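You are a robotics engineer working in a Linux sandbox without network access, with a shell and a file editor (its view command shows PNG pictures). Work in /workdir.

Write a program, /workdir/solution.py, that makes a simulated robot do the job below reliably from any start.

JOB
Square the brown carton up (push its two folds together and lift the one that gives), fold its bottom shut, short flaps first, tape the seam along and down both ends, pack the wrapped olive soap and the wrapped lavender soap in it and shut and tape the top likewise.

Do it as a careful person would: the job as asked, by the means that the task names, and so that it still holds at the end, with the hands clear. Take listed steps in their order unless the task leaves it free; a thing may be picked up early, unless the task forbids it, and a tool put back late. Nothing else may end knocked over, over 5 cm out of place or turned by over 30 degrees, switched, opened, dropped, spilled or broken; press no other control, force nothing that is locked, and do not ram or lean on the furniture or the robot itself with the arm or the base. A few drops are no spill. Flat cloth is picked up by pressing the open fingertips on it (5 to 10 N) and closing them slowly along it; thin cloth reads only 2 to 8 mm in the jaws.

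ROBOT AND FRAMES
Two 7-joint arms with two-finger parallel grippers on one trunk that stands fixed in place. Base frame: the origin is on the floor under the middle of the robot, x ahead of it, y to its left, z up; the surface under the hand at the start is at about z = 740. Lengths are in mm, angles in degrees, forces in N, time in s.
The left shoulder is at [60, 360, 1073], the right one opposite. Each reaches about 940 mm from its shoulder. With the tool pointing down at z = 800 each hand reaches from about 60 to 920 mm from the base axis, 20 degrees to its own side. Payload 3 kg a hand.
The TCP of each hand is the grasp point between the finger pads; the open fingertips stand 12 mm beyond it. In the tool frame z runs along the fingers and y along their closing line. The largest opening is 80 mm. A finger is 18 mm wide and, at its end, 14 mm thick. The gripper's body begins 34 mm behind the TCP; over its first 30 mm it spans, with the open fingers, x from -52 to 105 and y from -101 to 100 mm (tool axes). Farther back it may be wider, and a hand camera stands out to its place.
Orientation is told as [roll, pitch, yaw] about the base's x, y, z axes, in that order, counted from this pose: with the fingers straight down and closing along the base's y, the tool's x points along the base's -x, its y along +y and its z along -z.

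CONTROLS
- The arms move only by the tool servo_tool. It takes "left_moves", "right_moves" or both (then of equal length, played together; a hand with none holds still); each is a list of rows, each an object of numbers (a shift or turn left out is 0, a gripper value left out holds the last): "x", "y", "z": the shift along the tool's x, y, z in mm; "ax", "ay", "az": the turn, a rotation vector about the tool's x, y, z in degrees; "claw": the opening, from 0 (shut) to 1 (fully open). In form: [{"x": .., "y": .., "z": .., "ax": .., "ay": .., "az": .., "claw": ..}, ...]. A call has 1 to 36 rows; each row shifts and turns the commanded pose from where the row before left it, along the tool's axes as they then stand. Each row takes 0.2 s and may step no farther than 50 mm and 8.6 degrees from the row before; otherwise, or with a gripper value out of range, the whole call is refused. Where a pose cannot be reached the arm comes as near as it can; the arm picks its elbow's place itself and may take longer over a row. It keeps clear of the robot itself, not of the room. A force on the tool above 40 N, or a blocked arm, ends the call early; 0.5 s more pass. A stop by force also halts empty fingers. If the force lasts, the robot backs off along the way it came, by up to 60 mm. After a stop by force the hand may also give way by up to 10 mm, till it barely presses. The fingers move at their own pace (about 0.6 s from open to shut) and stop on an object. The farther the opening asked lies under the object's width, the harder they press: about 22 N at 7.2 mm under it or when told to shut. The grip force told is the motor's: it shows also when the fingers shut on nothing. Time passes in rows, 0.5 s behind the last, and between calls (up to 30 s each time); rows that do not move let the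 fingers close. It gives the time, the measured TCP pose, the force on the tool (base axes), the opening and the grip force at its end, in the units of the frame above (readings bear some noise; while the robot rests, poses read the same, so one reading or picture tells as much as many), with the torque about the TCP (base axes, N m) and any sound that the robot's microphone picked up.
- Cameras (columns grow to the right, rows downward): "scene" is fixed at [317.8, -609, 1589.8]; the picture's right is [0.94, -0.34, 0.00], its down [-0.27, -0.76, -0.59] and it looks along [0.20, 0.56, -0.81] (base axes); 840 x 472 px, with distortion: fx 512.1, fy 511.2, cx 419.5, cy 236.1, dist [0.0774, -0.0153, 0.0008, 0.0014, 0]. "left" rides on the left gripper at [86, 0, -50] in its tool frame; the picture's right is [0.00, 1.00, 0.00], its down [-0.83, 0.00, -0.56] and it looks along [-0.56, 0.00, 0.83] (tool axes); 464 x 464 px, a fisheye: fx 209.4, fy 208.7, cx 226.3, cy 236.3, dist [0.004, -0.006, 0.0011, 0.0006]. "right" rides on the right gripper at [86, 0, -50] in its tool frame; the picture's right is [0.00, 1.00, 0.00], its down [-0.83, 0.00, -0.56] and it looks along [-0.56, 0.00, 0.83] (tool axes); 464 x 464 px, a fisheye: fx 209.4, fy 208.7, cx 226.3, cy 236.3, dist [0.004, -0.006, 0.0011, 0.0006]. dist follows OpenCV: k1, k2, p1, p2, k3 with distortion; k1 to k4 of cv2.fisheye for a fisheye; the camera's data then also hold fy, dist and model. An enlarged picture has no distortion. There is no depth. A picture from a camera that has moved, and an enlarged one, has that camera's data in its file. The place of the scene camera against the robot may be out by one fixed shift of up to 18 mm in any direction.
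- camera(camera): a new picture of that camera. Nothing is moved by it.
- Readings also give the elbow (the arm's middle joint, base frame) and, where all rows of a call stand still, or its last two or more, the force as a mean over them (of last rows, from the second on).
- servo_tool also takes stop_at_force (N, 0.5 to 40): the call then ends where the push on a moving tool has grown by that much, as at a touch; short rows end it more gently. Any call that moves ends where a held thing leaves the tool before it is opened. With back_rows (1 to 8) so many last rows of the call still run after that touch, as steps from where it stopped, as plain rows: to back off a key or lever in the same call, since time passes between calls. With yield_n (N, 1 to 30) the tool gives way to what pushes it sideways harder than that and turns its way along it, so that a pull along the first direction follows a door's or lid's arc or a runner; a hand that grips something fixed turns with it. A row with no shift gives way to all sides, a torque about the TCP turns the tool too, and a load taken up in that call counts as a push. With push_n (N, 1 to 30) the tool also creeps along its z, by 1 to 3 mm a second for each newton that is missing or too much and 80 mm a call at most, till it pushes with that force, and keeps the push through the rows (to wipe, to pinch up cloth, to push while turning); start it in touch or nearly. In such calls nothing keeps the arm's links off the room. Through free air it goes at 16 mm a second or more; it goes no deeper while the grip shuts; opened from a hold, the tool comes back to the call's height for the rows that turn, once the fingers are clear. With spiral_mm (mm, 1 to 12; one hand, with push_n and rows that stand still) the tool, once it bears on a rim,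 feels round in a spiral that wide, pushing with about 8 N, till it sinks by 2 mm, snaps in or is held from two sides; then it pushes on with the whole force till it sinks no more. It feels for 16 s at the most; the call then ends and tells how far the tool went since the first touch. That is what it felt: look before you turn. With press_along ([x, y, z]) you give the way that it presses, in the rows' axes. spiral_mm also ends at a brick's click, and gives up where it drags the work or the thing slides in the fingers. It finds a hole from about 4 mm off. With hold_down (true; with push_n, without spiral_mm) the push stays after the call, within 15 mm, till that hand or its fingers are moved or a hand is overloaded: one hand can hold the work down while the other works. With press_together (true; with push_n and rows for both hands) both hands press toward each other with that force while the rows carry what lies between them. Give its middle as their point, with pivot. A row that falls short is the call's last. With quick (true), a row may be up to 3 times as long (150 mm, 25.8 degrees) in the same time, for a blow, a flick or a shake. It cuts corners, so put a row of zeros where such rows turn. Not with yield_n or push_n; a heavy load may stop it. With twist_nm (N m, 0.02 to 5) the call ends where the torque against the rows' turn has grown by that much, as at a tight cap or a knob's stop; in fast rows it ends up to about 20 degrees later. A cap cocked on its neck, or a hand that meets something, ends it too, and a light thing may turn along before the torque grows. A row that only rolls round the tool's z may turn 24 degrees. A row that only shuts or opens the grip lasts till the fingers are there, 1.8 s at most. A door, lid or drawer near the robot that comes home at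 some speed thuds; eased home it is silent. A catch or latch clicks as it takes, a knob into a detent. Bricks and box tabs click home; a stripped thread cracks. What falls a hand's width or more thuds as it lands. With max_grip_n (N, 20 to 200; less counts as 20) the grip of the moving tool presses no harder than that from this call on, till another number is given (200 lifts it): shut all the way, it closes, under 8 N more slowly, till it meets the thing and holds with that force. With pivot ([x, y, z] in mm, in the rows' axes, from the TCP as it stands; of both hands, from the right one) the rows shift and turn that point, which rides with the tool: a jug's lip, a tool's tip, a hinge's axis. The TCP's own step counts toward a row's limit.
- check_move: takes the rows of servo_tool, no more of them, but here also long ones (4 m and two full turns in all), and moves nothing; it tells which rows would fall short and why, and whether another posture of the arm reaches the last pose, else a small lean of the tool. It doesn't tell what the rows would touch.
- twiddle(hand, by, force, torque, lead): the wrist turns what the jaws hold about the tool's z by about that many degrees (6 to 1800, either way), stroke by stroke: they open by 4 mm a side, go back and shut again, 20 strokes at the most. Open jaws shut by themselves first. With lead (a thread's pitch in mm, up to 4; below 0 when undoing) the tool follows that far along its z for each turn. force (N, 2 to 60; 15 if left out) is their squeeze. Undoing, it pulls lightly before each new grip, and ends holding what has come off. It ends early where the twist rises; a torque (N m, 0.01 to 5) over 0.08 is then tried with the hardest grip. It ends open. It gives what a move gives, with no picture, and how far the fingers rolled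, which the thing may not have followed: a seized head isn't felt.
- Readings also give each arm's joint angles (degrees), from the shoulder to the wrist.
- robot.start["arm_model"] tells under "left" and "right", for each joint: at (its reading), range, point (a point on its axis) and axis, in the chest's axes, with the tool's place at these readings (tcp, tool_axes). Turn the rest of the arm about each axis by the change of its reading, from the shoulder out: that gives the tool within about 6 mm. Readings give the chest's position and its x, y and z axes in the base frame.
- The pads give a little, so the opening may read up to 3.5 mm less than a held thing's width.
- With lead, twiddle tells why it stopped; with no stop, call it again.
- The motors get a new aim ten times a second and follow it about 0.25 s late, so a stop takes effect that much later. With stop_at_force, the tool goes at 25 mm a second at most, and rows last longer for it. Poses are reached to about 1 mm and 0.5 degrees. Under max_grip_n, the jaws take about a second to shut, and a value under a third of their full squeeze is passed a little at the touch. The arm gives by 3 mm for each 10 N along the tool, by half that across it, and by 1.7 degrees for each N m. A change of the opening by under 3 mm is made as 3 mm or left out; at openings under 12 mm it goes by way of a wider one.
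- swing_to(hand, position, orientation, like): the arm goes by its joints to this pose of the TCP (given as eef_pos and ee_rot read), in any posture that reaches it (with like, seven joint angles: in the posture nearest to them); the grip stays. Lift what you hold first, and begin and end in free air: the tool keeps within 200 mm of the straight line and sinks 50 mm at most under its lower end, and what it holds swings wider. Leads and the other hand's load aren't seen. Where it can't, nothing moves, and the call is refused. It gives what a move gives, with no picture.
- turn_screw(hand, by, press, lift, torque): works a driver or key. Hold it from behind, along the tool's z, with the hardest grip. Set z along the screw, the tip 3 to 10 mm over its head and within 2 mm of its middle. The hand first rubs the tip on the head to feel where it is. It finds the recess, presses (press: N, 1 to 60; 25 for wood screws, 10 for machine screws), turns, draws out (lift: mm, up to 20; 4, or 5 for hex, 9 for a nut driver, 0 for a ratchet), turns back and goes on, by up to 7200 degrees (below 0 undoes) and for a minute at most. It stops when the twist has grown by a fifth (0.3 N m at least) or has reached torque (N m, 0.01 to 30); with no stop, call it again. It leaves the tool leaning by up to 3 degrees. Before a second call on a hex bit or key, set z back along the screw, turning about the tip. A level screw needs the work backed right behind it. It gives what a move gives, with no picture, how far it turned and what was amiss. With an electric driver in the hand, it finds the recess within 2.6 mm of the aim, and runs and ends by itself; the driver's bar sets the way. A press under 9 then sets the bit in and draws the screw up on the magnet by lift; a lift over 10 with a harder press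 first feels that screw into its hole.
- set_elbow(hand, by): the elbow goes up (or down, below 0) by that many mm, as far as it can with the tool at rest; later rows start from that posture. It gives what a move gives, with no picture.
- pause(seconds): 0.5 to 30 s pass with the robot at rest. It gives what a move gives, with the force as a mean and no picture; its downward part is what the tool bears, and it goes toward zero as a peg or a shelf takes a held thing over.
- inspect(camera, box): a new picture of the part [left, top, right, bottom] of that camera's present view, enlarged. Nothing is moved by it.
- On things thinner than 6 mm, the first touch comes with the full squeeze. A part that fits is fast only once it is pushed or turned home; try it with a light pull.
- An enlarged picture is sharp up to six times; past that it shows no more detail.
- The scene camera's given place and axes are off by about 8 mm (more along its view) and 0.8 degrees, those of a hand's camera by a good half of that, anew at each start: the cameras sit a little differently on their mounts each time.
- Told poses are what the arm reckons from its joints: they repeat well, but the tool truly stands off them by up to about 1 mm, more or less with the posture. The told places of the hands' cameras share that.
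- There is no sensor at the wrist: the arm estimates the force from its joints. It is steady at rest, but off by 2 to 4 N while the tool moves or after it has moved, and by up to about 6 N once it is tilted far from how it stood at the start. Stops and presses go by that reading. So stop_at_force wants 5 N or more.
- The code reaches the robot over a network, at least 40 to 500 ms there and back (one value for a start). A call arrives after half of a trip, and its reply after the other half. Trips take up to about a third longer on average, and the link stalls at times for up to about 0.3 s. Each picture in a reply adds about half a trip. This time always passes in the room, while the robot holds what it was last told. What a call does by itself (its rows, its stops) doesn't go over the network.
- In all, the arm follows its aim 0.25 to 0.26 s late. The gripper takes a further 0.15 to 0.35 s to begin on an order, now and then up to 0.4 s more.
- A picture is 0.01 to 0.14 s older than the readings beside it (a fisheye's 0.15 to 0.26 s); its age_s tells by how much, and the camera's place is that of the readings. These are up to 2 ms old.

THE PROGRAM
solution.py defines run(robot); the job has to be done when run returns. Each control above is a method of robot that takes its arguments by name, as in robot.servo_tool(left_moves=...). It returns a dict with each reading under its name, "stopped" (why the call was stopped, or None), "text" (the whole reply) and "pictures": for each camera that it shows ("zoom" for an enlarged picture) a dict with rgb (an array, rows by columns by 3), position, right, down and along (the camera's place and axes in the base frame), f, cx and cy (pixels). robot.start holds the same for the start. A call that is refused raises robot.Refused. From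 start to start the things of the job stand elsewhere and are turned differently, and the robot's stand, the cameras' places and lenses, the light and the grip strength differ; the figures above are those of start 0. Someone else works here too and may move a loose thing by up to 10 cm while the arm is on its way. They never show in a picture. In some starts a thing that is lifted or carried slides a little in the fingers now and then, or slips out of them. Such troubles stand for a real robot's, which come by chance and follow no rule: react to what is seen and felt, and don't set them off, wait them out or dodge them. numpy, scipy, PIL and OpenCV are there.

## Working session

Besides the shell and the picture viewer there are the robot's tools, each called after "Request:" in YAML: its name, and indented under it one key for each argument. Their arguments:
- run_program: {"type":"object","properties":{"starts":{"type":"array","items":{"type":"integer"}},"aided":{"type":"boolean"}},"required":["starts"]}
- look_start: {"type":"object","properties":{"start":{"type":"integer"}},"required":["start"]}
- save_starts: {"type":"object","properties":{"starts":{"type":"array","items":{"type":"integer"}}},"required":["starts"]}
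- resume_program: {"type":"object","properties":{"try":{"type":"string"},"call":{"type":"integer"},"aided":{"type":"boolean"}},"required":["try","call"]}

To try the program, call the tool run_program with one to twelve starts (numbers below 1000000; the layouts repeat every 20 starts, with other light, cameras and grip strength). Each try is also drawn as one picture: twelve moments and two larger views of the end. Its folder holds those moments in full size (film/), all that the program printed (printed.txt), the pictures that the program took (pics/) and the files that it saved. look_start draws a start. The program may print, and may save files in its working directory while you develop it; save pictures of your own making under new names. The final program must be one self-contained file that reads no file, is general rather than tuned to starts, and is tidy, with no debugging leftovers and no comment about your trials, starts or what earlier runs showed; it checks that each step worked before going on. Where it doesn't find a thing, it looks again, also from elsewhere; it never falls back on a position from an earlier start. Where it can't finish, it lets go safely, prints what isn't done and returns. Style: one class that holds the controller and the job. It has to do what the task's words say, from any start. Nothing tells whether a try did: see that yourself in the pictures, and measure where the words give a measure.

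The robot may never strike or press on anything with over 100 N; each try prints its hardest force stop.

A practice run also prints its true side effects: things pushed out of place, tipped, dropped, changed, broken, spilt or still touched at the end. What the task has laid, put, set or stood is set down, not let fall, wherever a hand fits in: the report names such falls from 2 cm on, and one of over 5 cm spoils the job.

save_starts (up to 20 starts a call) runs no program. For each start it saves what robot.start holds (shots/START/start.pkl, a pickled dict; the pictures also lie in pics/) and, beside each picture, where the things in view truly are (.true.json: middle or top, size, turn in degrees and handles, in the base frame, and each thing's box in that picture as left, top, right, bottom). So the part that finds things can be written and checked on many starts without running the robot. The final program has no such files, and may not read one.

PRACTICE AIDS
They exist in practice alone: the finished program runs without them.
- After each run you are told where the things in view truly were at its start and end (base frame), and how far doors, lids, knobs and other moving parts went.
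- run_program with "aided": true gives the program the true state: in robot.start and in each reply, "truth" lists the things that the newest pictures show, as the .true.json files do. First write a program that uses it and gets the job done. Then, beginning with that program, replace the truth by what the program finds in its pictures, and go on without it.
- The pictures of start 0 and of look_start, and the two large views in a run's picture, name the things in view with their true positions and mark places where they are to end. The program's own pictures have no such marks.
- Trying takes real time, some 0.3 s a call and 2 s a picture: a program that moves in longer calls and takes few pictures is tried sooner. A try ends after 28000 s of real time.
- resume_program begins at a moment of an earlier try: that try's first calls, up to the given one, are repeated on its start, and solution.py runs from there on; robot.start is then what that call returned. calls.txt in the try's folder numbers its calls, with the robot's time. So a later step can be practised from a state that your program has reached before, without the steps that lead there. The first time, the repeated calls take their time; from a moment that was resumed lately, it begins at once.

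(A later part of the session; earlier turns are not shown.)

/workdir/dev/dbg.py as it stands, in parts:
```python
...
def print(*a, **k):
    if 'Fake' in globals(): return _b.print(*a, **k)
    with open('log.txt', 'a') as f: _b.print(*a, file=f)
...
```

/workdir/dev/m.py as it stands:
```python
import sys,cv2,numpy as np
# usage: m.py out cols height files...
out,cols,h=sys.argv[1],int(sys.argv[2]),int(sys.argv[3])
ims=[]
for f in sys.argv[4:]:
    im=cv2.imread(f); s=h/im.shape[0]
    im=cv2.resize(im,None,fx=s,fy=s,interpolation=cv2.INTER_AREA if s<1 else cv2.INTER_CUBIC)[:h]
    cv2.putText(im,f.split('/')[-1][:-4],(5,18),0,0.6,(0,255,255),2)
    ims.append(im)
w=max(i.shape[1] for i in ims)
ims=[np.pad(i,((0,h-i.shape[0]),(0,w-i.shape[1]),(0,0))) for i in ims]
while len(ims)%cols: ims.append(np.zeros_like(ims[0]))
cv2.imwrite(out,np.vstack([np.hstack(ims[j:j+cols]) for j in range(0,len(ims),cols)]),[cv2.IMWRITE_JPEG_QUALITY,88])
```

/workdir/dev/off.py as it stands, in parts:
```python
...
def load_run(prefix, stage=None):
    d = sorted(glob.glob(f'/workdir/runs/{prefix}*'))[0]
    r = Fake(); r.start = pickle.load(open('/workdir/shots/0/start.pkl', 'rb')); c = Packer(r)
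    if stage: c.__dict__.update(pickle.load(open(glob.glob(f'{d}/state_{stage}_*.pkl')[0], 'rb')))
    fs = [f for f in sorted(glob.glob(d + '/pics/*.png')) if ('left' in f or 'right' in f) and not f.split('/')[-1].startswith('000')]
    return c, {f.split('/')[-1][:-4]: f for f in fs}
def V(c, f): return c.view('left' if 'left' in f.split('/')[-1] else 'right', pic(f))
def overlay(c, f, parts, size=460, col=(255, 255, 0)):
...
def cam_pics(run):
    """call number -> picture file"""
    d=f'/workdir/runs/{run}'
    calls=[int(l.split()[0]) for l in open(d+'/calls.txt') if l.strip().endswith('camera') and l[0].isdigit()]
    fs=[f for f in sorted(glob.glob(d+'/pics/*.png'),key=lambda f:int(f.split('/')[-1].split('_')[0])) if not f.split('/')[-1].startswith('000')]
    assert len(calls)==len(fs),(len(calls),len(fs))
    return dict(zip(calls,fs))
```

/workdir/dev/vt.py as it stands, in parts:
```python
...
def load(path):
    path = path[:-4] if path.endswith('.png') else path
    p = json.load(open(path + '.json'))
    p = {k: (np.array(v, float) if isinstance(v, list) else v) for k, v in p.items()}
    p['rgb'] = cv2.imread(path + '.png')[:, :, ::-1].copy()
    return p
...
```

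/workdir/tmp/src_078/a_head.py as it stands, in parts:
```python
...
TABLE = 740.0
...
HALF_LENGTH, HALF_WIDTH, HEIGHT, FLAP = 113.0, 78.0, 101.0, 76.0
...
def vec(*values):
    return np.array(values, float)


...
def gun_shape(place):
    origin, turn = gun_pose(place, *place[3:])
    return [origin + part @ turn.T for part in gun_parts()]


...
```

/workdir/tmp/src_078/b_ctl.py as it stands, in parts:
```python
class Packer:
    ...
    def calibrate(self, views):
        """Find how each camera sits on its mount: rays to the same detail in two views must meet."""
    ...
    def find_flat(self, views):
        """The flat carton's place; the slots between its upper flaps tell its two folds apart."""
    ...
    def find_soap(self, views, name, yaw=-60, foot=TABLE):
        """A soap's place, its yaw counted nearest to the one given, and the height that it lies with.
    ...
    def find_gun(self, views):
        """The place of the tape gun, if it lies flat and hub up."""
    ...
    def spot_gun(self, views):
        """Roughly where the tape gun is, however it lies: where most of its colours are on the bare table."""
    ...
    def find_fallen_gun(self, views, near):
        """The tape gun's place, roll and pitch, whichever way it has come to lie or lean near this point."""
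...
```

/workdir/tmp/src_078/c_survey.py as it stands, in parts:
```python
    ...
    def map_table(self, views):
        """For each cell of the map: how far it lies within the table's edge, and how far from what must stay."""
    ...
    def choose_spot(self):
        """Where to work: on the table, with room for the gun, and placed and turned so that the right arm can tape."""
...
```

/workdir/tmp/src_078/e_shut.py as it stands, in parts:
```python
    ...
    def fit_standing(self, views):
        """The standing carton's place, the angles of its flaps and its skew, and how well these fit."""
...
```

View /workdir/tmp/a.jpg

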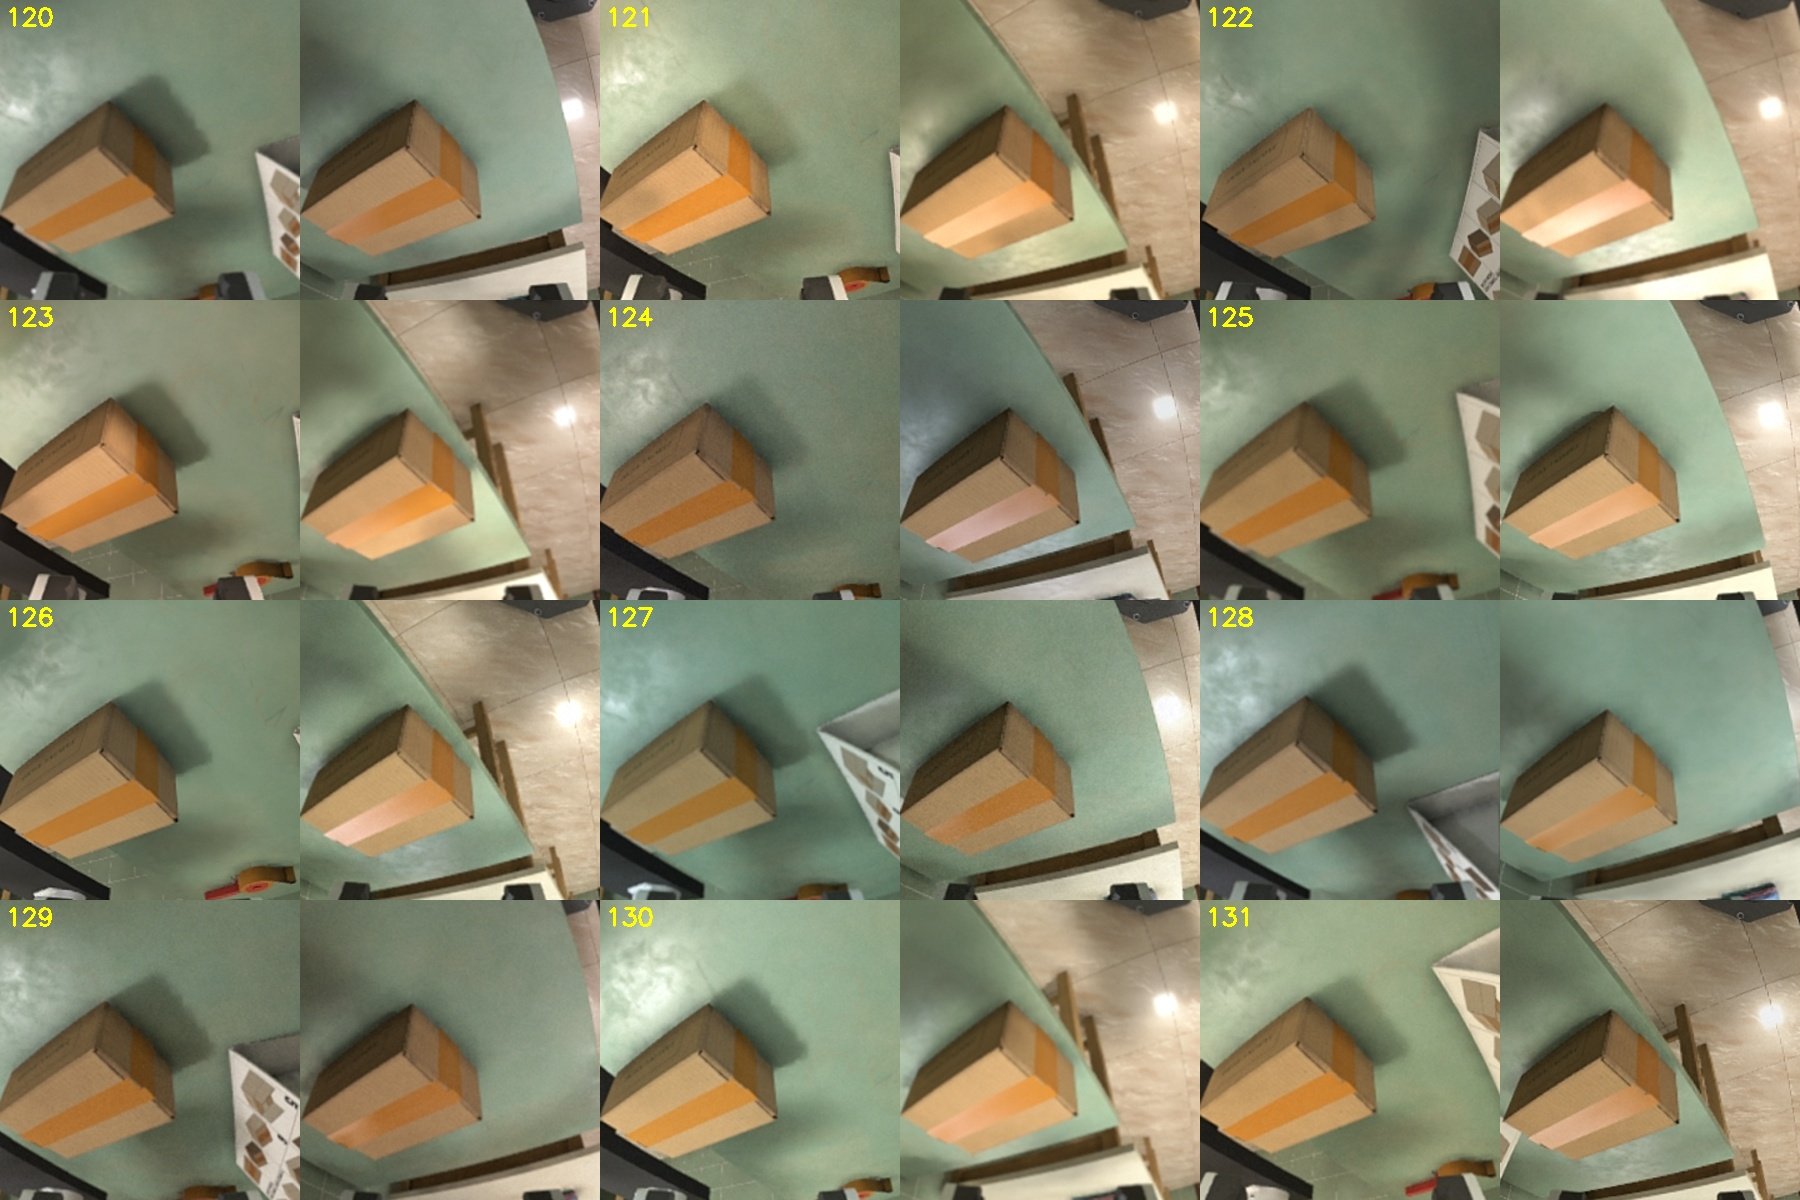

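View /workdir/runs/079_start122/film.png

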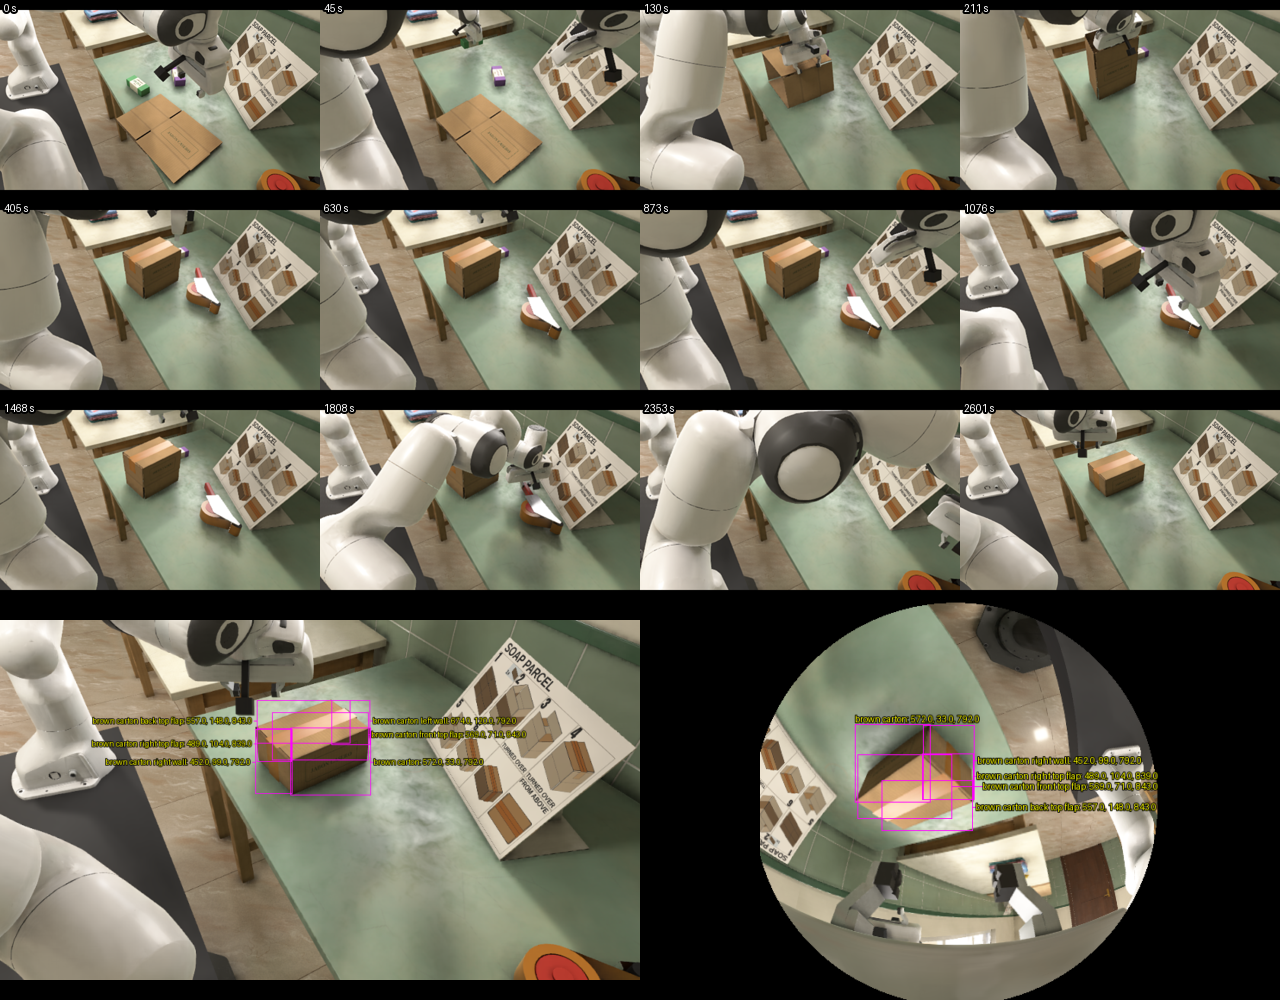

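```bash
cd /workdir; cat > tmp/g122.py <<'E'
exec(open('dev/off.py').read())
run='079_start122'; P=cam_pics(run)
L=[l.split() for l in open(f'runs/{run}/calls.txt') if l[0].isdigit()]
T={int(l[0]):float(l[1]) for l in L}
for k,f in P.items():
    if 340<T[k]<800:
        j=json.load(open(f[:-4]+'.json')); print(k,T[k],f.split('/')[-1],np.round(j['position']),np.round(j['along'],2))
print(' '.join(f"{l[0]}:{l[1]}:{l[3][:3]}" for l in L if 600<float(l[1])<760))
E
python3 tmp/g122.py | sed -E 's/ +/ /g'; python3 dev/m.py tmp/a.jpg 2 472 runs/079_start122/film/0[4-9]*.png
```

```text
201 364.5 239_right.png [ 591. -586. 1029.] [ 0.3 0.1 -0.9]
206 372.2 244_left.png [ 543. 372. 1164.] [ 0. -0.8 -0.7]
207 372.3 245_right.png [ 542. -142. 1162.] [-0. 0.8 -0.7]
210 375.2 248_left.png [ 543. 168. 1218.] [ 0. -0.6 -0.8]
213 380.4 251_left.png [ 415. 201. 1212.] [ 0.6 0. -0.8]
214 380.5 252_right.png [ 413. -280. 1208.] [ 0.6 0. -0.8]
217 383.6 256_left.png [ 429. 242. 1159.] [ 0.3 -0.3 -0.9]
218 383.7 257_right.png [ 427. -322. 1156.] [ 0.3 0.3 -0.9]
221 387.5 260_left.png [ 621. 361. 1124.] [-0. -0.9 -0.5]
222 387.6 261_right.png [ 620. -440. 1122.] [-0. 0.9 -0.5]
227 397.8 266_right.png [ 633. -240. 1118.] [ 0. 0.6 -0.8]
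230 401.3 269_right.png [ 495. -147. 1119.] [ 0.5 0.2 -0.8]
233 404.8 273_right.png [ 506. 18. 1119.] [ 0.5 -0.3 -0.8]
244 440.9 285_left.png [ 545. 371. 1164.] [-0. -0.8 -0.7]
245 441.1 286_right.png [ 544. -143. 1162.] [-0. 0.8 -0.7]
248 444.0 289_left.png [ 544. 166. 1219.] [ 0. -0.6 -0.8]
251 449.0 292_left.png [ 415. 202. 1212.] [ 0.6 -0. -0.8]
252 449.1 293_right.png [ 413. -280. 1208.] [ 0.6 -0. -0.8]
255 452.2 297_left.png [ 428. 243. 1159.] [ 0.3 -0.3 -0.9]
256 452.3 298_right.png [ 428. -322. 1156.] [ 0.3 0.3 -0.9]
259 455.9 301_left.png [ 622. 360. 1124.] [-0. -0.9 -0.5]
260 456.0 302_right.png [ 620. -440. 1124.] [-0. 0.9 -0.5]
265 466.2 307_right.png [ 678. -278. 1119.] [ 0.1 0.6 -0.8]
268 469.6 310_right.png [ 549. -174. 1118.] [ 0.5 0.2 -0.8]
271 473.1 313_right.png [ 576. -10. 1120.] [ 0.4 -0.3 -0.8]
282 502.9 326_right.png [ 591. -586. 1029.] [ 0.3 0.1 -0.9]
287 511.3 331_left.png [ 545. 370. 1164.] [ 0. -0.8 -0.7]
288 511.4 332_right.png [ 544. -144. 1162.] [-0. 0.8 -0.7]
291 514.3 335_left.png [ 544. 166. 1219.] [-0. -0.6 -0.8]
294 520.2 338_left.png [ 415. 201. 1211.] [ 0.6 -0. -0.8]
295 520.3 339_right.png [ 412. -280. 1209.] [ 0.6 0. -0.8]
298 523.5 342_left.png [ 429. 242. 1158.] [ 0.3 -0.3 -0.9]
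299 523.6 343_right.png [ 428. -322. 1156.] [ 0.3 0.3 -0.9]
302 527.1 346_left.png [ 621. 361. 1124.] [ 0. -0.9 -0.5]
303 527.2 347_right.png [ 620. -440. 1123.] [-0. 0.9 -0.5]
308 537.6 353_right.png [ 678. -274. 1119.] [ 0.1 0.6 -0.8]
311 541.1 356_right.png [ 549. -170. 1119.] [ 0.5 0.2 -0.8]
314 544.5 359_right.png [ 574. -6. 1120.] [ 0.4 -0.3 -0.8]
325 574.6 371_right.png [ 591. -587. 1029.] [ 0.3 0.1 -0.9]
330 581.9 376_left.png [ 544. 371. 1164.] [ 0. -0.8 -0.7]
331 582.0 377_right.png [ 543. -143. 1162.] [-0. 0.8 -0.7]
334 584.9 380_left.png [ 544. 165. 1219.] [ 0. -0.6 -0.8]
337 590.2 383_left.png [ 415. 201. 1211.] [ 0.6 -0. -0.8]
338 590.3 384_right.png [ 414. -281. 1208.] [ 0.6 0. -0.8]
341 593.4 387_left.png [ 429. 243. 1158.] [ 0.3 -0.3 -0.9]
342 593.5 388_right.png [ 427. -322. 1156.] [ 0.3 0.3 -0.9]
345 597.2 392_left.png [ 620. 361. 1124.] [ 0. -0.9 -0.5]
346 597.3 393_right.png [ 620. -440. 1123.] [ 0. 0.9 -0.5]
351 607.8 398_right.png [ 679. -275. 1119.] [ 0.1 0.6 -0.8]
354 611.3 401_right.png [ 548. -170. 1119.] [ 0.5 0.2 -0.8]
357 614.9 404_right.png [ 575. -6. 1119.] [ 0.4 -0.3 -0.8]
363 630.7 411_left.png [ 544. 371. 1164.] [ 0. -0.8 -0.7]
364 630.8 412_right.png [ 544. -143. 1162.] [-0. 0.8 -0.7]
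367 633.7 415_left.png [ 543. 166. 1219.] [ 0. -0.6 -0.8]
370 639.0 418_left.png [ 415. 201. 1211.] [ 0.6 -0. -0.8]
371 639.1 419_right.png [ 414. -279. 1209.] [ 0.6 -0. -0.8]
374 642.2 422_left.png [ 429. 243. 1158.] [ 0.3 -0.3 -0.9]
375 642.4 423_right.png [ 428. -323. 1156.] [ 0.3 0.3 -0.9]
378 646.0 426_left.png [ 621. 361. 1126.] [-0. -0.9 -0.5]
379 646.1 427_right.png [ 620. -440. 1123.] [-0. 0.9 -0.5]
384 657.3 432_right.png [ 678. -276. 1119.] [ 0.1 0.6 -0.8]
387 660.8 435_right.png [ 549. -171. 1118.] [ 0.5 0.2 -0.8]
390 664.2 439_right.png [ 575. -6. 1119.] [ 0.4 -0.3 -0.8]
396 680.4 445_left.png [ 544. 370. 1164.] [ 0. -0.8 -0.7]
397 680.5 446_right.png [ 544. -143. 1162.] [-0. 0.8 -0.7]
400 683.7 449_left.png [ 544. 166. 1218.] [ 0. -0.6 -0.8]
403 689.0 452_left.png [ 414. 201. 1212.] [ 0.6 -0. -0.8]
404 689.1 453_right.png [ 414. -281. 1209.] [ 0.6 -0. -0.8]
407 692.2 456_left.png [ 429. 244. 1158.] [ 0.3 -0.3 -0.9]
408 692.4 457_right.png [ 427. -321. 1156.] [ 0.3 0.3 -0.9]
411 696.6 460_left.png [ 621. 361. 1125.] [-0. -0.9 -0.5]
412 696.7 461_right.png [ 619. -440. 1123.] [-0. 0.9 -0.5]
417 707.2 467_right.png [ 678. -274. 1119.] [ 0.1 0.6 -0.8]
420 710.6 470_right.png [ 549. -170. 1120.] [ 0.5 0.2 -0.8]
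423 714.1 473_right.png [ 574. -6. 1119.] [ 0.4 -0.3 -0.8]
429 730.4 479_left.png [ 544. 370. 1164.] [ 0. -0.8 -0.7]
430 730.5 480_right.png [ 543. -143. 1162.] [-0. 0.8 -0.7]
433 734.1 483_left.png [ 544. 167. 1218.] [ 0. -0.6 -0.8]
436 740.2 487_left.png [ 416. 200. 1211.] [ 0.6 0. -0.8]
437 740.3 488_right.png [ 414. -282. 1209.] [ 0.6 0. -0.8]
440 743.5 491_left.png [ 428. 243. 1158.] [ 0.3 -0.3 -0.9]
441 743.6 492_right.png [ 427. -323. 1156.] [ 0.3 0.3 -0.9]
444 747.8 495_left.png [ 622. 360. 1124.] [-0. -0.9 -0.5]
445 747.9 496_right.png [ 619. -439. 1123.] [-0. 0.9 -0.5]
450 758.5 501_right.png [ 678. -275. 1119.] [ 0.1 0.6 -0.8]
453 762.0 504_right.png [ 549. -171. 1119.] [ 0.5 0.2 -0.8]
456 765.4 507_right.png [ 574. -6. 1119.] [ 0.4 -0.3 -0.8]
462 782.1 514_left.png [ 544. 370. 1165.] [ 0. -0.8 -0.7]
463 782.2 515_right.png [ 542. -144. 1162.] [ 0. 0.8 -0.7]
466 785.9 518_left.png [ 544. 168. 1219.] [-0. -0.6 -0.8]
469 791.8 521_left.png [ 414. 199. 1211.] [ 0.6 0. -0.8]
470 791.9 522_right.png [ 413. -281. 1209.] [ 0.6 0. -0.8]
473 795.1 525_left.png [ 429. 243. 1158.] [ 0.3 -0.3 -0.9]
474 795.2 526_right.png [ 428. -323. 1156.] [ 0.3 0.3 -0.9]
477 798.9 529_left.png [ 620. 362. 1126.] [ 0. -0.9 -0.5]
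478 799.0 530_right.png [ 620. -440. 1124.] [ 0. 0.9 -0.5]
347:601.1:swi 348:604.3:swi 349:606.7:swi 350:607.8:pau 351:607.8:cam 352:610.2:swi 353:611.2:pau 354:611.3:cam 355:613.6:swi 356:614.8:pau 357:614.9:cam 358:617.3:swi 359:624.5:ser 360:627.3:swi 361:629.5:swi 362:630.6:pau 363:630.7:cam 364:630.8:cam 365:632.6:ser 366:633.6:pau 367:633.7:cam 368:637.9:ser 369:638.9:pau 370:639.0:cam 371:639.1:cam 372:641.1:ser 373:642.2:pau 374:642.2:cam 375:642.4:cam 376:644.9:ser 377:646.0:pau 378:646.0:cam 379:646.1:cam 380:650.0:swi 381:653.2:swi 382:656.2:swi 383:657.3:pau 384:657.3:cam 385:659.7:swi 386:660.7:pau 387:660.8:cam 388:663.1:swi 389:664.2:pau 390:664.2:cam 391:667.4:swi 392:674.1:ser 393:677.0:swi 394:679.2:swi 395:680.3:pau 396:680.4:cam 397:680.5:cam 398:682.6:ser 399:683.7:pau 400:683.7:cam 401:687.9:ser 402:689.0:pau 403:689.0:cam 404:689.1:cam 405:691.1:ser 406:692.2:pau 407:692.2:cam 408:692.4:cam 409:695.5:ser 410:696.6:pau 411:696.6:cam 412:696.7:cam 413:700.6:swi 414:703.8:swi 415:706.1:swi 416:707.1:pau 417:707.2:cam 418:709.5:swi 419:710.6:pau 420:710.6:cam 421:713.0:swi 422:714.0:pau 423:714.1:cam 424:716.5:swi 425:724.2:ser 426:727.0:swi 427:729.2:swi 428:730.3:pau 429:730.4:cam 430:730.5:cam 431:733.0:ser 432:734.1:pau 433:734.1:cam 434:739.1:ser 435:740.2:pau 436:740.2:cam 437:740.3:cam 438:742.3:ser 439:743.4:pau 440:743.5:cam 441:743.6:cam 442:746.7:ser 443:747.8:pau 444:747.8:cam 445:747.9:cam 446:751.8:swi 447:755.0:swi 448:757.4:swi 449:758.4:pau 450:758.5:cam
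```

View /workdir/tmp/a.jpg

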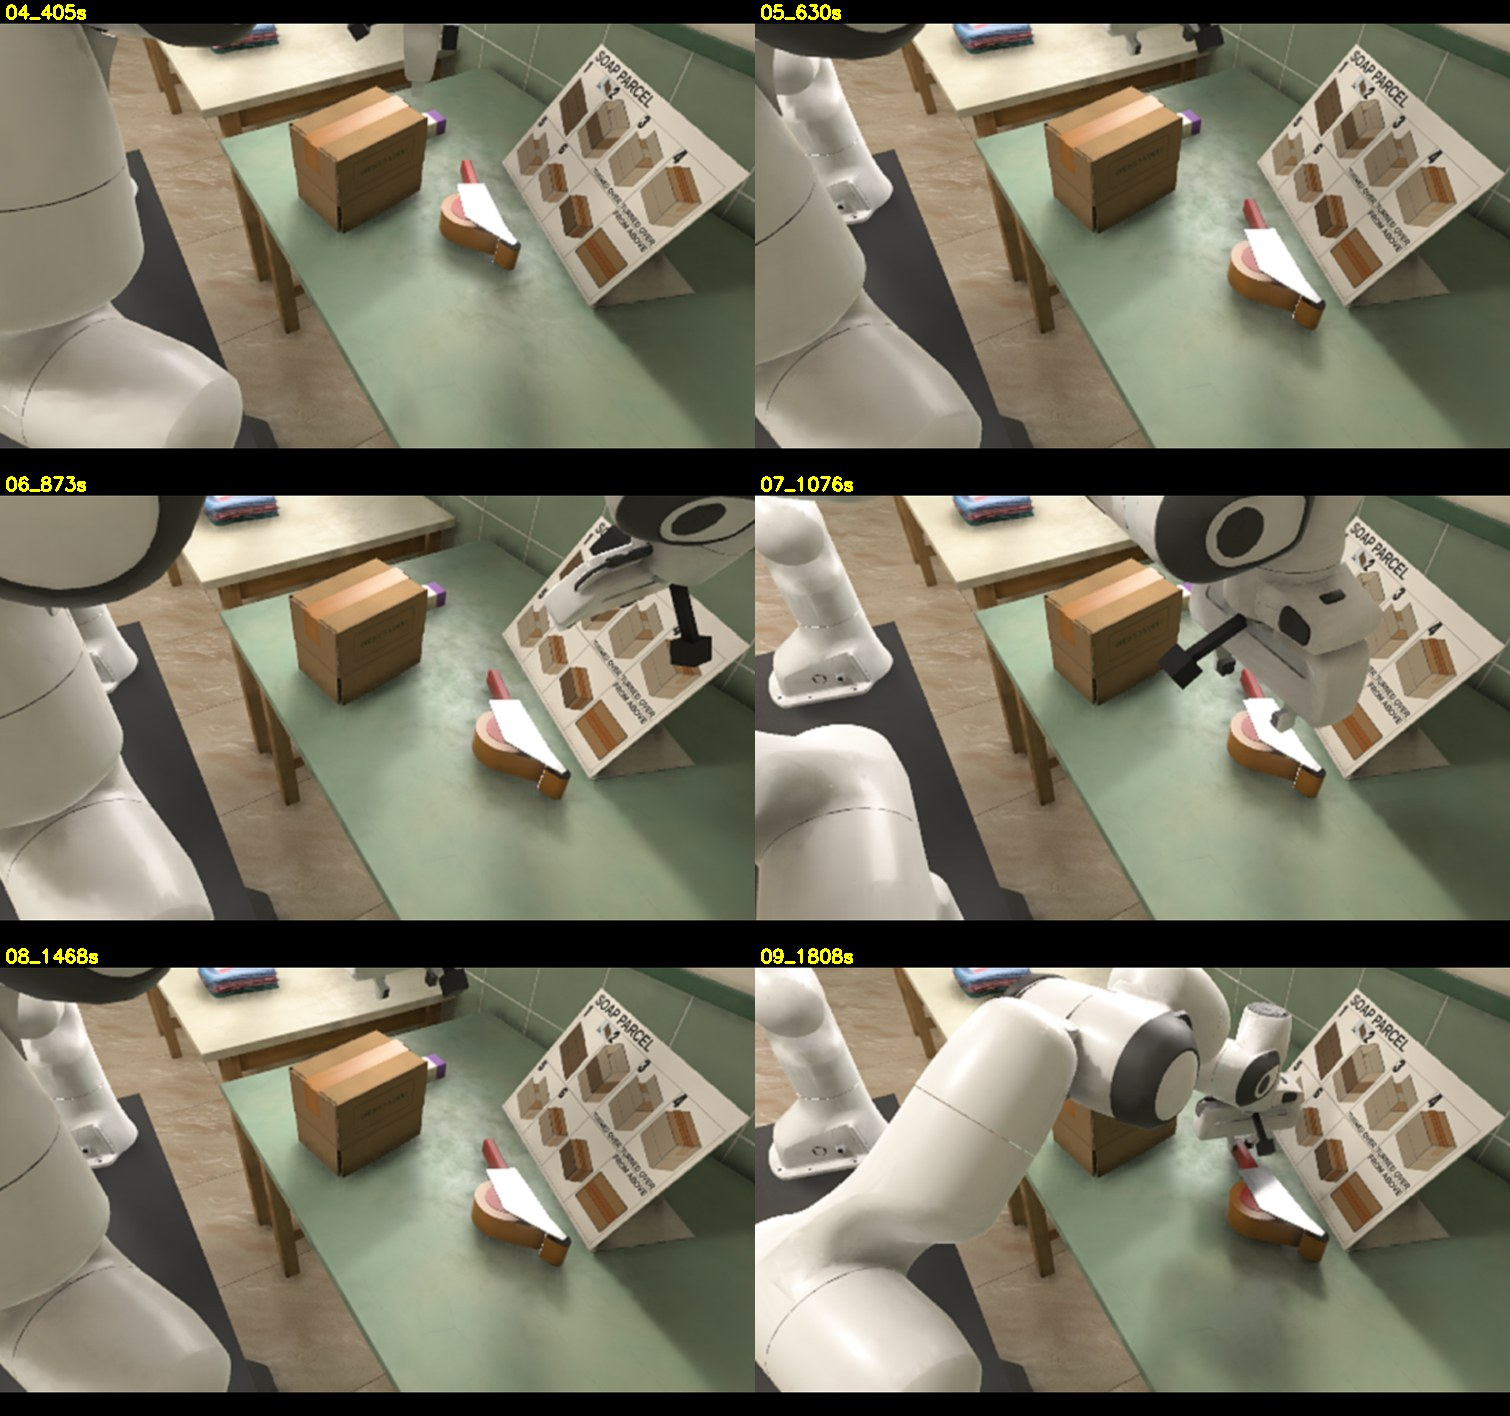

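```bash
cd /workdir; cat > tmp/g122.py <<'E'
exec(open('dev/off.py').read())
run='079_start122'; P=cam_pics(run); K=sorted(P)
c,_=load_run(run)
d=f'runs/{run}/pics/'
views=[V(c,d+'000_left.png'),V(c,d+'000_right.png')]+[V(c,P[k]) for k in K[:6]]
views=c.calibrate(views)[2:]
c.carton,c.gun=c.find_flat(views),c.find_gun(views[1::2]); c.soaps={n:c.find_soap(views,n) for n in ('olive','lavender')}
c.map_table(views); c.spot=c.choose_spot(); c.carton=c.spot.copy()
c.carton=c.fit_standing([V(c,P[k]) for k in (363,364,367)])[0][:3]; print(c.carton)
pickle.dump({k:v for k,v in c.__dict__.items() if k not in('robot','state')},open('tmp/c122.pkl','wb'))
ims=[]
for first in (213,251,294,337,370):
    ks=[k for k in K if k>=first][:9]
    vs=[V(c,P[k]) for k in ks]
    near=c.spot_gun(vs[:6]); t=time.time()
    rv=[v for v in vs if v['hand']=='right']
    place=c.find_fallen_gun(rv,near); print(first,near,place,time.time()-t)
    if place is None: place=vec(*near[:2],-100,180,0)
    if first in (213,251,370): ims.append(np.hstack([overlay(c,P[k],gun_shape(place),size=300) for k,v in zip(ks,vs) if v['hand']=='right']))
cv2.imwrite('tmp/a.jpg',np.vstack(ims))
E
python3 tmp/g122.py | sed -E 's/ +/ /g'
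```

```text
calib 327 621 0.29 [1.6, -2.64, -10.6, -0.01, -0.27, 0.39, 7.83, -1.05, -0.21, -0.18, -0.55, -0.02]
table front 340.0 left 454.0
[543.8 112.9 12.7]
spot gun 644.0 -74.0 0.7665359
 fallen [693.6 -61.6 245.8 195.9 -7.2] 0.46
213 [644. -74. 740.] [693.6 -61.6 245.8 195.9 -7.2] 7.835167407989502
spot gun 704.0 -114.0 0.91492784
 fallen [ 671.3 -138. 71.6 180.5 -0.5] 0.45
251 [ 704. -114. 740.] [ 671.3 -138. 71.6 180.5 -0.5] 7.394259214401245
spot gun 704.0 -110.0 0.9111746
 fallen [ 671.7 -136.7 72. 180.1 0.2] 0.45
294 [ 704. -110. 740.] [ 671.7 -136.7 72. 180.1 0.2] 7.245586156845093
spot gun 704.0 -110.0 0.8690526
 fallen [1611.5 520. -394.5 -436.5 88.1] 0.0
337 [ 704. -110. 740.] None 7.257691860198975
spot gun 704.0 -110.0 0.880629
 fallen [1381.9 -19.5 -241.8 -251.9 37.2] 0.0
370 [ 704. -110. 740.] None 7.001693964004517
```

View /workdir/tmp/a.jpg

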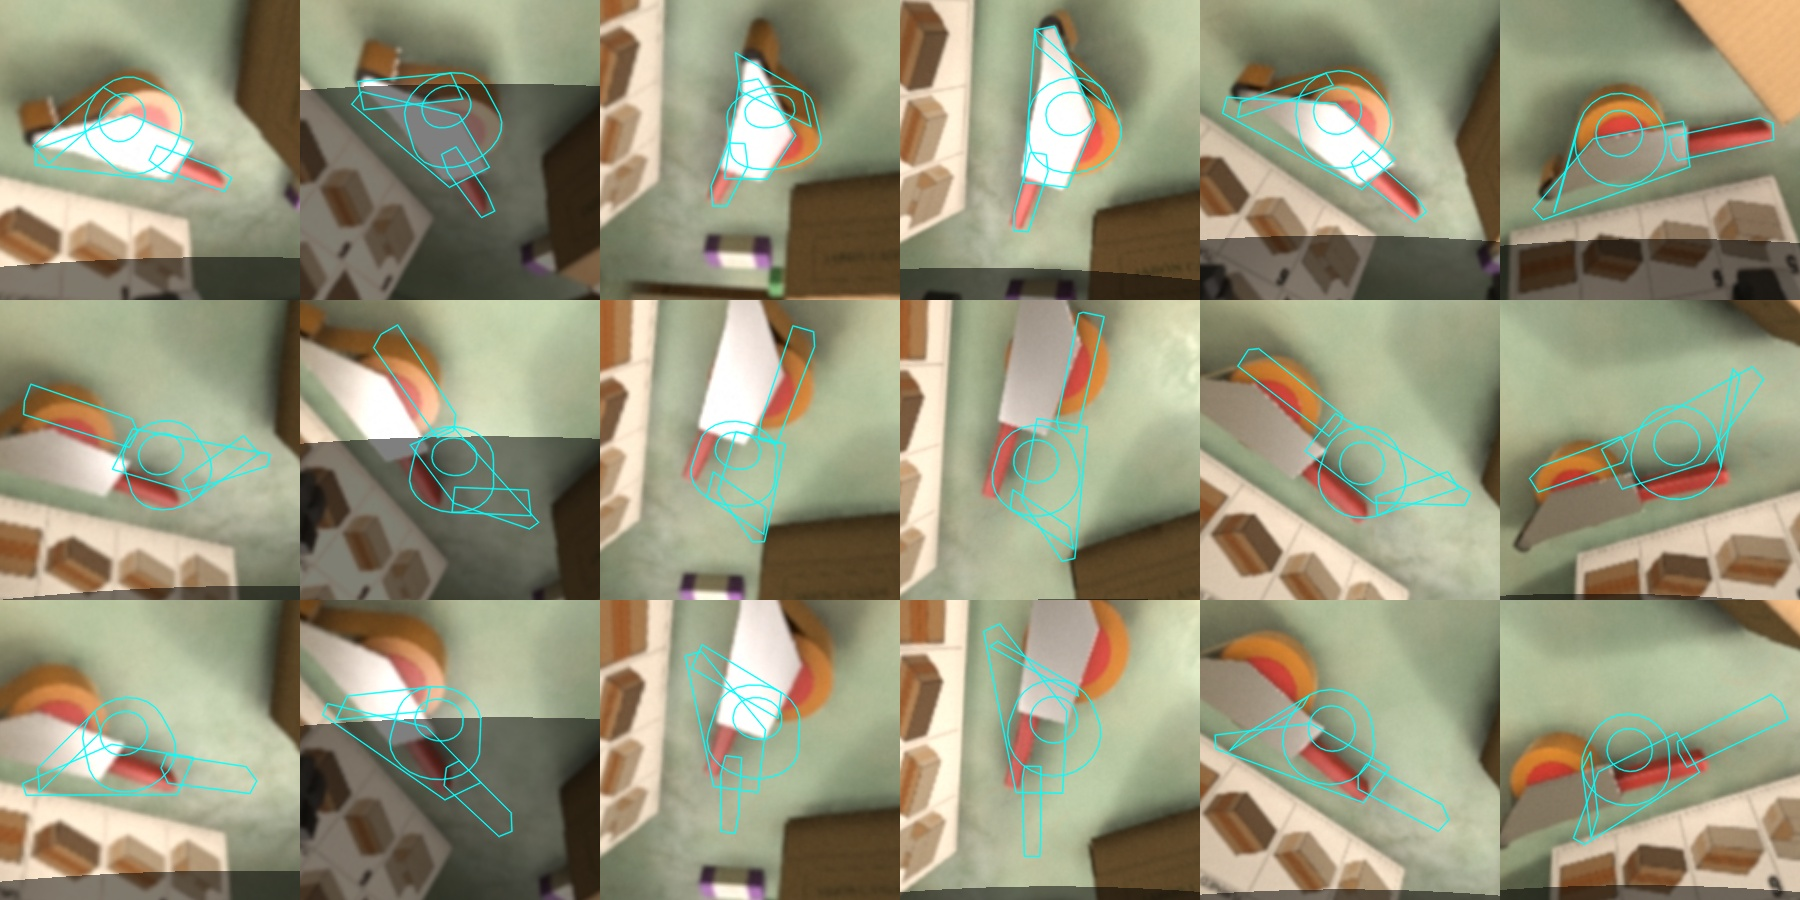

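```bash
cd /workdir; grep -H -E '^  fallen' runs/0[67]*/log.txt | sed -E 's/ +/ /g; s/runs.//; s/.log.txt//' | tail -60 | cut -c1-90
cat > dev/replay.py <<'E'
"""replay.py RUN_start: refit the standing carton at each look of a final build's run"""
exec(open('/workdir/dev/off.py').read())
import builtins
def setup(run):
    P=cam_pics(run); K=sorted(P); c,_=load_run(run); d=f'/workdir/runs/{run}/pics/'
    views=c.calibrate([V(c,d+'000_left.png'),V(c,d+'000_right.png')]+[V(c,P[k]) for k in K[:6]])[2:]
    c.carton,c.gun=c.find_flat(views),c.find_gun(views[1::2]); c.soaps={n:c.find_soap(views,n) for n in ('olive','lavender')}
    c.map_table(views); c.spot=c.choose_spot(); c.carton=c.spot.copy()
    return c,P,K
if __name__=='__main__':
  for run in sys.argv[1:]:
    c,P,K=setup(run); T={int(l.split()[0]):float(l.split()[1]) for l in open(f'/workdir/runs/{run}/calls.txt') if l[0].isdigit()}
    for a,b,d in zip(K,K[1:],K[2:]):
        pa,pd=(json.load(open(P[k][:-4]+'.json'))['position'] for k in (a,d))
        if b==a+1 and d==b+3 and 'left' in P[d] and abs(pd[2]-pa[2]-55)<8:
            c.rim=TABLE+HEIGHT+2 if pa[2]<1130 else TABLE+FLAP+HEIGHT
            c.carton=vec(pa[0],pa[1]-257,8)
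            f,g=c.fit_standing([V(c,P[k]) for k in (a,b,d)]); print(run[-3:],d,T[d],c.rim,f,round(g,2),flush=True)
E
(python3 dev/replay.py 079_start127 > tmp/r1.txt & python3 dev/replay.py 079_start129 > tmp/r2.txt; wait); cat tmp/r1.txt tmp/r2.txt | sed -E 's/ +/ /g' | cut -c1-100
```

```text
063_start13: fallen [1484.6 -268.4 210. -44.1 -56.3] 0.0
063_start14: fallen [499. 115. 273.3 183.5 -1.4] 0.62
063_start14: fallen [ 498.2 113.6 273.5 -175.4 -1.8] 0.62
063_start14: fallen [498.2 113.5 273.5 185. -2.2] 0.62
063_start35: fallen [ 492.1 -102.5 317.7 15.2 -2.1] 0.78
063_start35: fallen [765.4 237.2 242.3 -95.2 1.3] 0.61
063_start35: fallen [764.1 235.2 241.8 -95.5 1.2] 0.61
063_start35: fallen [763.9 234.9 242.5 -95.9 5.1] 0.63
063_start6: fallen [ 497.1 -151.4 335.4 14.2 -2. ] 0.81
063_start6: fallen [751.1 210.8 266.5 -7.2 -3.2] 0.51
063_start6: fallen [750.1 210.5 266.6 -7.7 -3.1] 0.5
063_start6: fallen [748.8 207.6 264.4 -7.4 -3.1] 0.51
063_start6: fallen [754. 210.9 266.7 -6.8 -3.9] 0.5
063_start6: fallen [758.9 219.7 268.1 -7.2 -0.5] 0.47
063_start6: fallen [748.2 208.3 265.6 -7.6 -3.3] 0.51
063_start9: fallen [912.3 178.6 258.8 184.6 -4.1] 0.66
063_start9: fallen [912.5 178.3 259.1 184.8 -3.4] 0.66
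063_start9: fallen [ 912.5 178.4 258.7 -175.5 -4.2] 0.66
064_start13: fallen [568.6 -29.2 243.4 185.8 -3.7] 0.7
064_start13: fallen [824.2 27. 261.3 182.4 -0.2] 0.75
064_start13: fallen [ 556.9 -239.1 278.5 191.5 -5.9] 0.76
064_start14: fallen [504.8 105.2 261. 184.8 0. ] 0.61
064_start14: fallen [505.9 105.8 259.9 183.9 -1.1] 0.61
064_start14: fallen [505.4 105.6 260.1 184.9 -1.1] 0.59
064_start21: fallen [747.8 129.6 256.8 -90.8 -20.9] 0.72
064_start21: fallen [ 540.6 -250.1 286. -88.8 -20.5] 0.77
064_start21: fallen [ 526.2 -283.6 267.3 8.4 -1.2] 0.76
064_start21: fallen [ 866.7 127.4 237.8 -170.8 -5.3] 0.72
064_start21: fallen [866.2 126.7 238.8 190.1 -4.8] 0.72
064_start21: fallen [865.8 126.6 238.6 190.4 -5.3] 0.73
064_start35: fallen [561.7 3.4 255.7 185.6 0.8] 0.73
064_start35: fallen [562.3 3.2 255.4 183.8 0.7] 0.72
064_start35: fallen [644.9 28.8 275.6 188.1 -0.4] 0.61
064_start35: fallen [644.9 26.4 276.3 188.3 -0.3] 0.61
064_start35: fallen [646. 23.3 276. 188.3 -1. ] 0.6
064_start6: fallen [579. -27.1 239.5 186.1 -0.4] 0.7
064_start6: fallen [579.4 -27.2 239.4 185.6 0.8] 0.72
064_start6: fallen [579.3 -26.9 239.4 186.8 0.2] 0.72
064_start9: fallen [365. 78. 256.8 0.1 -0.1] 0.68
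064_start9: fallen [351.8 55.3 261.9 -0.5 0. ] 0.69
064_start9: fallen [712.6 77.7 264.6 -89.9 -21.2] 0.54
064_start9: fallen [ 548.3 -241.6 277.9 -90. -20.7] 0.78
064_start9: fallen [ 503.7 -282.9 265.9 3.9 -0.7] 0.78
064_start9: fallen [524.3 -31.7 288.5 184. -0.9] 0.69
065_start40: fallen [ 566.1 -164.7 299. 9.6 -1.5] 0.8
065_start40: fallen [ 540.8 -309.3 298.1 7.8 -1.9] 0.83
066_start53: fallen [ 587.6 -176.4 271.1 8.3 -1.2] 0.79
066_start53: fallen [ 563. -324.4 269.6 10.4 -2.2] 0.82
066_start71: fallen [ 580.7 -200.7 266.6 10.2 -1.4] 0.77
066_start71: fallen [ 554.3 -346.9 266.1 9.9 -1.5] 0.82
071_start86: fallen [ 581.1 -222.4 280.3 9.6 -1.5] 0.82
071_start87: fallen [ 567.5 -224.5 286.9 -20.7 21.2] 0.84
071_start87: fallen [ 634.7 -316.3 266.5 7.2 -1.2] 0.85
071_start99: fallen [409. -90.3 300.6 5.8 -1.1] 0.73
071_start99: fallen [ 381.5 -236.6 300. 0.5 -0.1] 0.75
076_start103: fallen [ 566. -212.2 278.8 10. -1.6] 0.82
076_start112: fallen [697. 68.3 254.3 -93.2 -13.5] 0.68
076_start112: fallen [677.8 -9.7 255. -90. 46.5] 0.83
076_start112: fallen [ 497. -290.7 272. 6.9 -1.3] 0.76
076_start99: fallen [422.6 -91.9 322.8 11.3 -1.6] 0.74
calib 285 663 0.31 [-1.53, -2.69, 1.0, -0.75, 0.26, -0.13, 1.72, 1.49, -6.14, -0.28, 0.34, 0.05]
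table front 284.0 left 454.0
127 101 184.5 917.0 [549.5 89.6 0. -27.9 -36.5 90. 0.7] 0.74
127 115 209.4 917.0 [543.1 110.2 7.3 -0.2 0.4 0. 15.7] 0.9
127 127 230.8 917.0 [543.8 110.3 10.7 -41.3 -35.8 0. 1.1] 0.88
127 140 259.0 917.0 [543.9 110.7 12.2 -41.2 -35.7 90. 1.8] 0.93
127 151 283.8 917.0 [543.9 126.8 12. 39.8 35.5 90. 2.4] 0.93
127 173 318.2 917.0 [547.5 108.3 13.7 46.7 50. 90. 3.6] 0.94
127 225 452.7 917.0 [548.8 107.6 14.4 73.8 78.9 90. 3.5] 0.93
127 245 499.4 843.0 [563.1 111.9 6.9 0.1 1.6 0. -2.2] 0.97
127 267 538.2 843.0 [563.1 111.8 7.2 -0. 1.6 0. -1.9] 0.96
127 281 559.5 843.0 [562.8 111.9 7.3 -0.2 1.9 0. -1.9] 0.96
127 293 582.5 843.0 [562.5 112.2 6.2 -42. -36.1 0. -1.7] 0.96
127 318 628.9 843.0 [562.4 112.4 6.1 -41.7 -39.8 0. -1.7] 0.9
127 343 671.0 843.0 [562.4 112.1 6.2 -41.8 -35.8 0. -1.6] 0.87
127 356 699.6 843.0 [562.6 113. 5.7 -41. -36.7 90. -1.6] 0.86
127 367 725.0 843.0 [562.3 105. 6.7 45.9 45.5 90. -0.8] 0.95
127 419 856.2 843.0 [563.8 104.6 6.9 72.2 83.4 90. -0.6] 0.96
calib 306 661 0.31 [1.8, 0.39, 6.48, 0.21, 0.3, -0.08, -2.56, 0.4, -1.25, -0.01, 0.26, 0.0]
table front 236.0 left 502.0
129 100 190.3 917.0 [546.3 84.7 -0.6 -26.7 -37.1 90. -1.1] 0.76
129 114 217.0 917.0 [540.5 108.5 6.9 0.2 -0.1 0. 15.5] 0.89
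129 126 240.1 917.0 [541.4 108. 9.1 -40.5 -39.8 0. 0.7] 0.89
129 139 269.8 917.0 [540.6 108.2 10.7 -40.7 -37. 90. 1.7] 0.94
129 150 295.8 917.0 [534.8 147.8 10.6 40.8 8.1 90. 3.7] 0.93
129 159 308.5 917.0 [534.9 147.6 10.3 45.5 8.1 90. 3.2] 0.91
129 171 332.0 917.0 [560. 106.9 7.3 45.7 7.9 90. 3.7] 0.94
129 183 360.4 917.0 [559.1 106.8 7.3 52.4 46.9 90. 4. ] 0.96
129 235 500.0 917.0 [560.2 106.7 7.5 72.9 74.4 90. 3.3] 0.96
129 255 548.9 843.0 [561.7 109.5 7.4 -0.1 1.2 0. -2.1] 0.95
129 269 573.7 843.0 [561.7 109.6 7.3 -0.3 1.1 0. -2. ] 0.95
129 281 597.2 843.0 [561.1 106.3 5.5 -40.3 -39.1 0. -2. ] 0.95
129 306 645.4 843.0 [561.2 105.9 5.7 -41. -39.2 0. -1.7] 0.9
129 331 689.9 843.0 [561. 106.2 5.7 -40.8 -39.3 0. -1.9] 0.87
129 344 719.7 843.0 [561.5 106. 5.4 -40.8 -39.1 90. -1.6] 0.86
129 355 745.8 843.0 [560.8 106.3 5.5 46.1 45.3 90. -3.2] 0.94
129 407 879.9 843.0 [562.5 105.9 5.5 71.7 78.9 90. -3.1] 0.96
```

```bash
cd /workdir; cat > tmp/cases.py <<'E'
exec(open('dev/off.py').read())
cases=[]
runs=[d.split('/')[-2] for d in sorted(glob.glob('runs/0[67]*/log.txt')) if '  fallen' in open(d).read() and d>='runs/063']+['079_start122']
for run in runs:
    try: P=cam_pics(run)
    except AssertionError: print('skip',run); continue
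    K=sorted(P); J={k:json.load(open(P[k][:-4]+'.json'))['position'] for k in K}
    if run.startswith('079'): st=pickle.load(open('tmp/c122.pkl','rb'))
    else:
        fs=glob.glob(f'runs/{run}/state_4_*')
        if not fs: print('nostate',run); continue
        st=pickle.load(open(fs[0],'rb'))
    last=None
    for i in range(len(K)-8):
        ks=K[i:i+9]
        if all(abs(J[k][2]-z)<6 for k,z in zip(ks,(1211,1209,1158,1156,1124,1123,1119,1119,1119))):
            key=tuple(np.round(vec(*J[ks[7]][:2])/25))
            if key==last and not run.startswith('079'): continue
            last=key
            cases.append((run,[P[k] for k in ks],st))
print(len(cases),[c[0] for c in cases]); pickle.dump(cases,open('tmp/cases.pkl','wb'))
E
python3 tmp/cases.py
```

```text
skip 063_start13
skip 063_start14
skip 063_start35
skip 063_start6
skip 063_start9
skip 064_start13
skip 064_start14
skip 064_start21
skip 064_start35
skip 064_start6
skip 064_start9
43 ['065_start40', '065_start40', '066_start53', '066_start53', '066_start71', '066_start71', '071_start86', '071_start87', '071_start87', '071_start99', '071_start99', '076_start103', '076_start112', '076_start112', '076_start112', '076_start99', '079_start122', '079_start122', '079_start122', '079_start122', '079_start122', '079_start122', '079_start122', '079_start122', '079_start122', '079_start122', '079_start122', '079_start122', '079_start122', '079_start122', '079_start122', '079_start122', '079_start122', '079_start122', '079_start122', '079_start122', '079_start122', '079_start122', '079_start122', '079_start122', '079_start122', '079_start122', '079_start122']
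```

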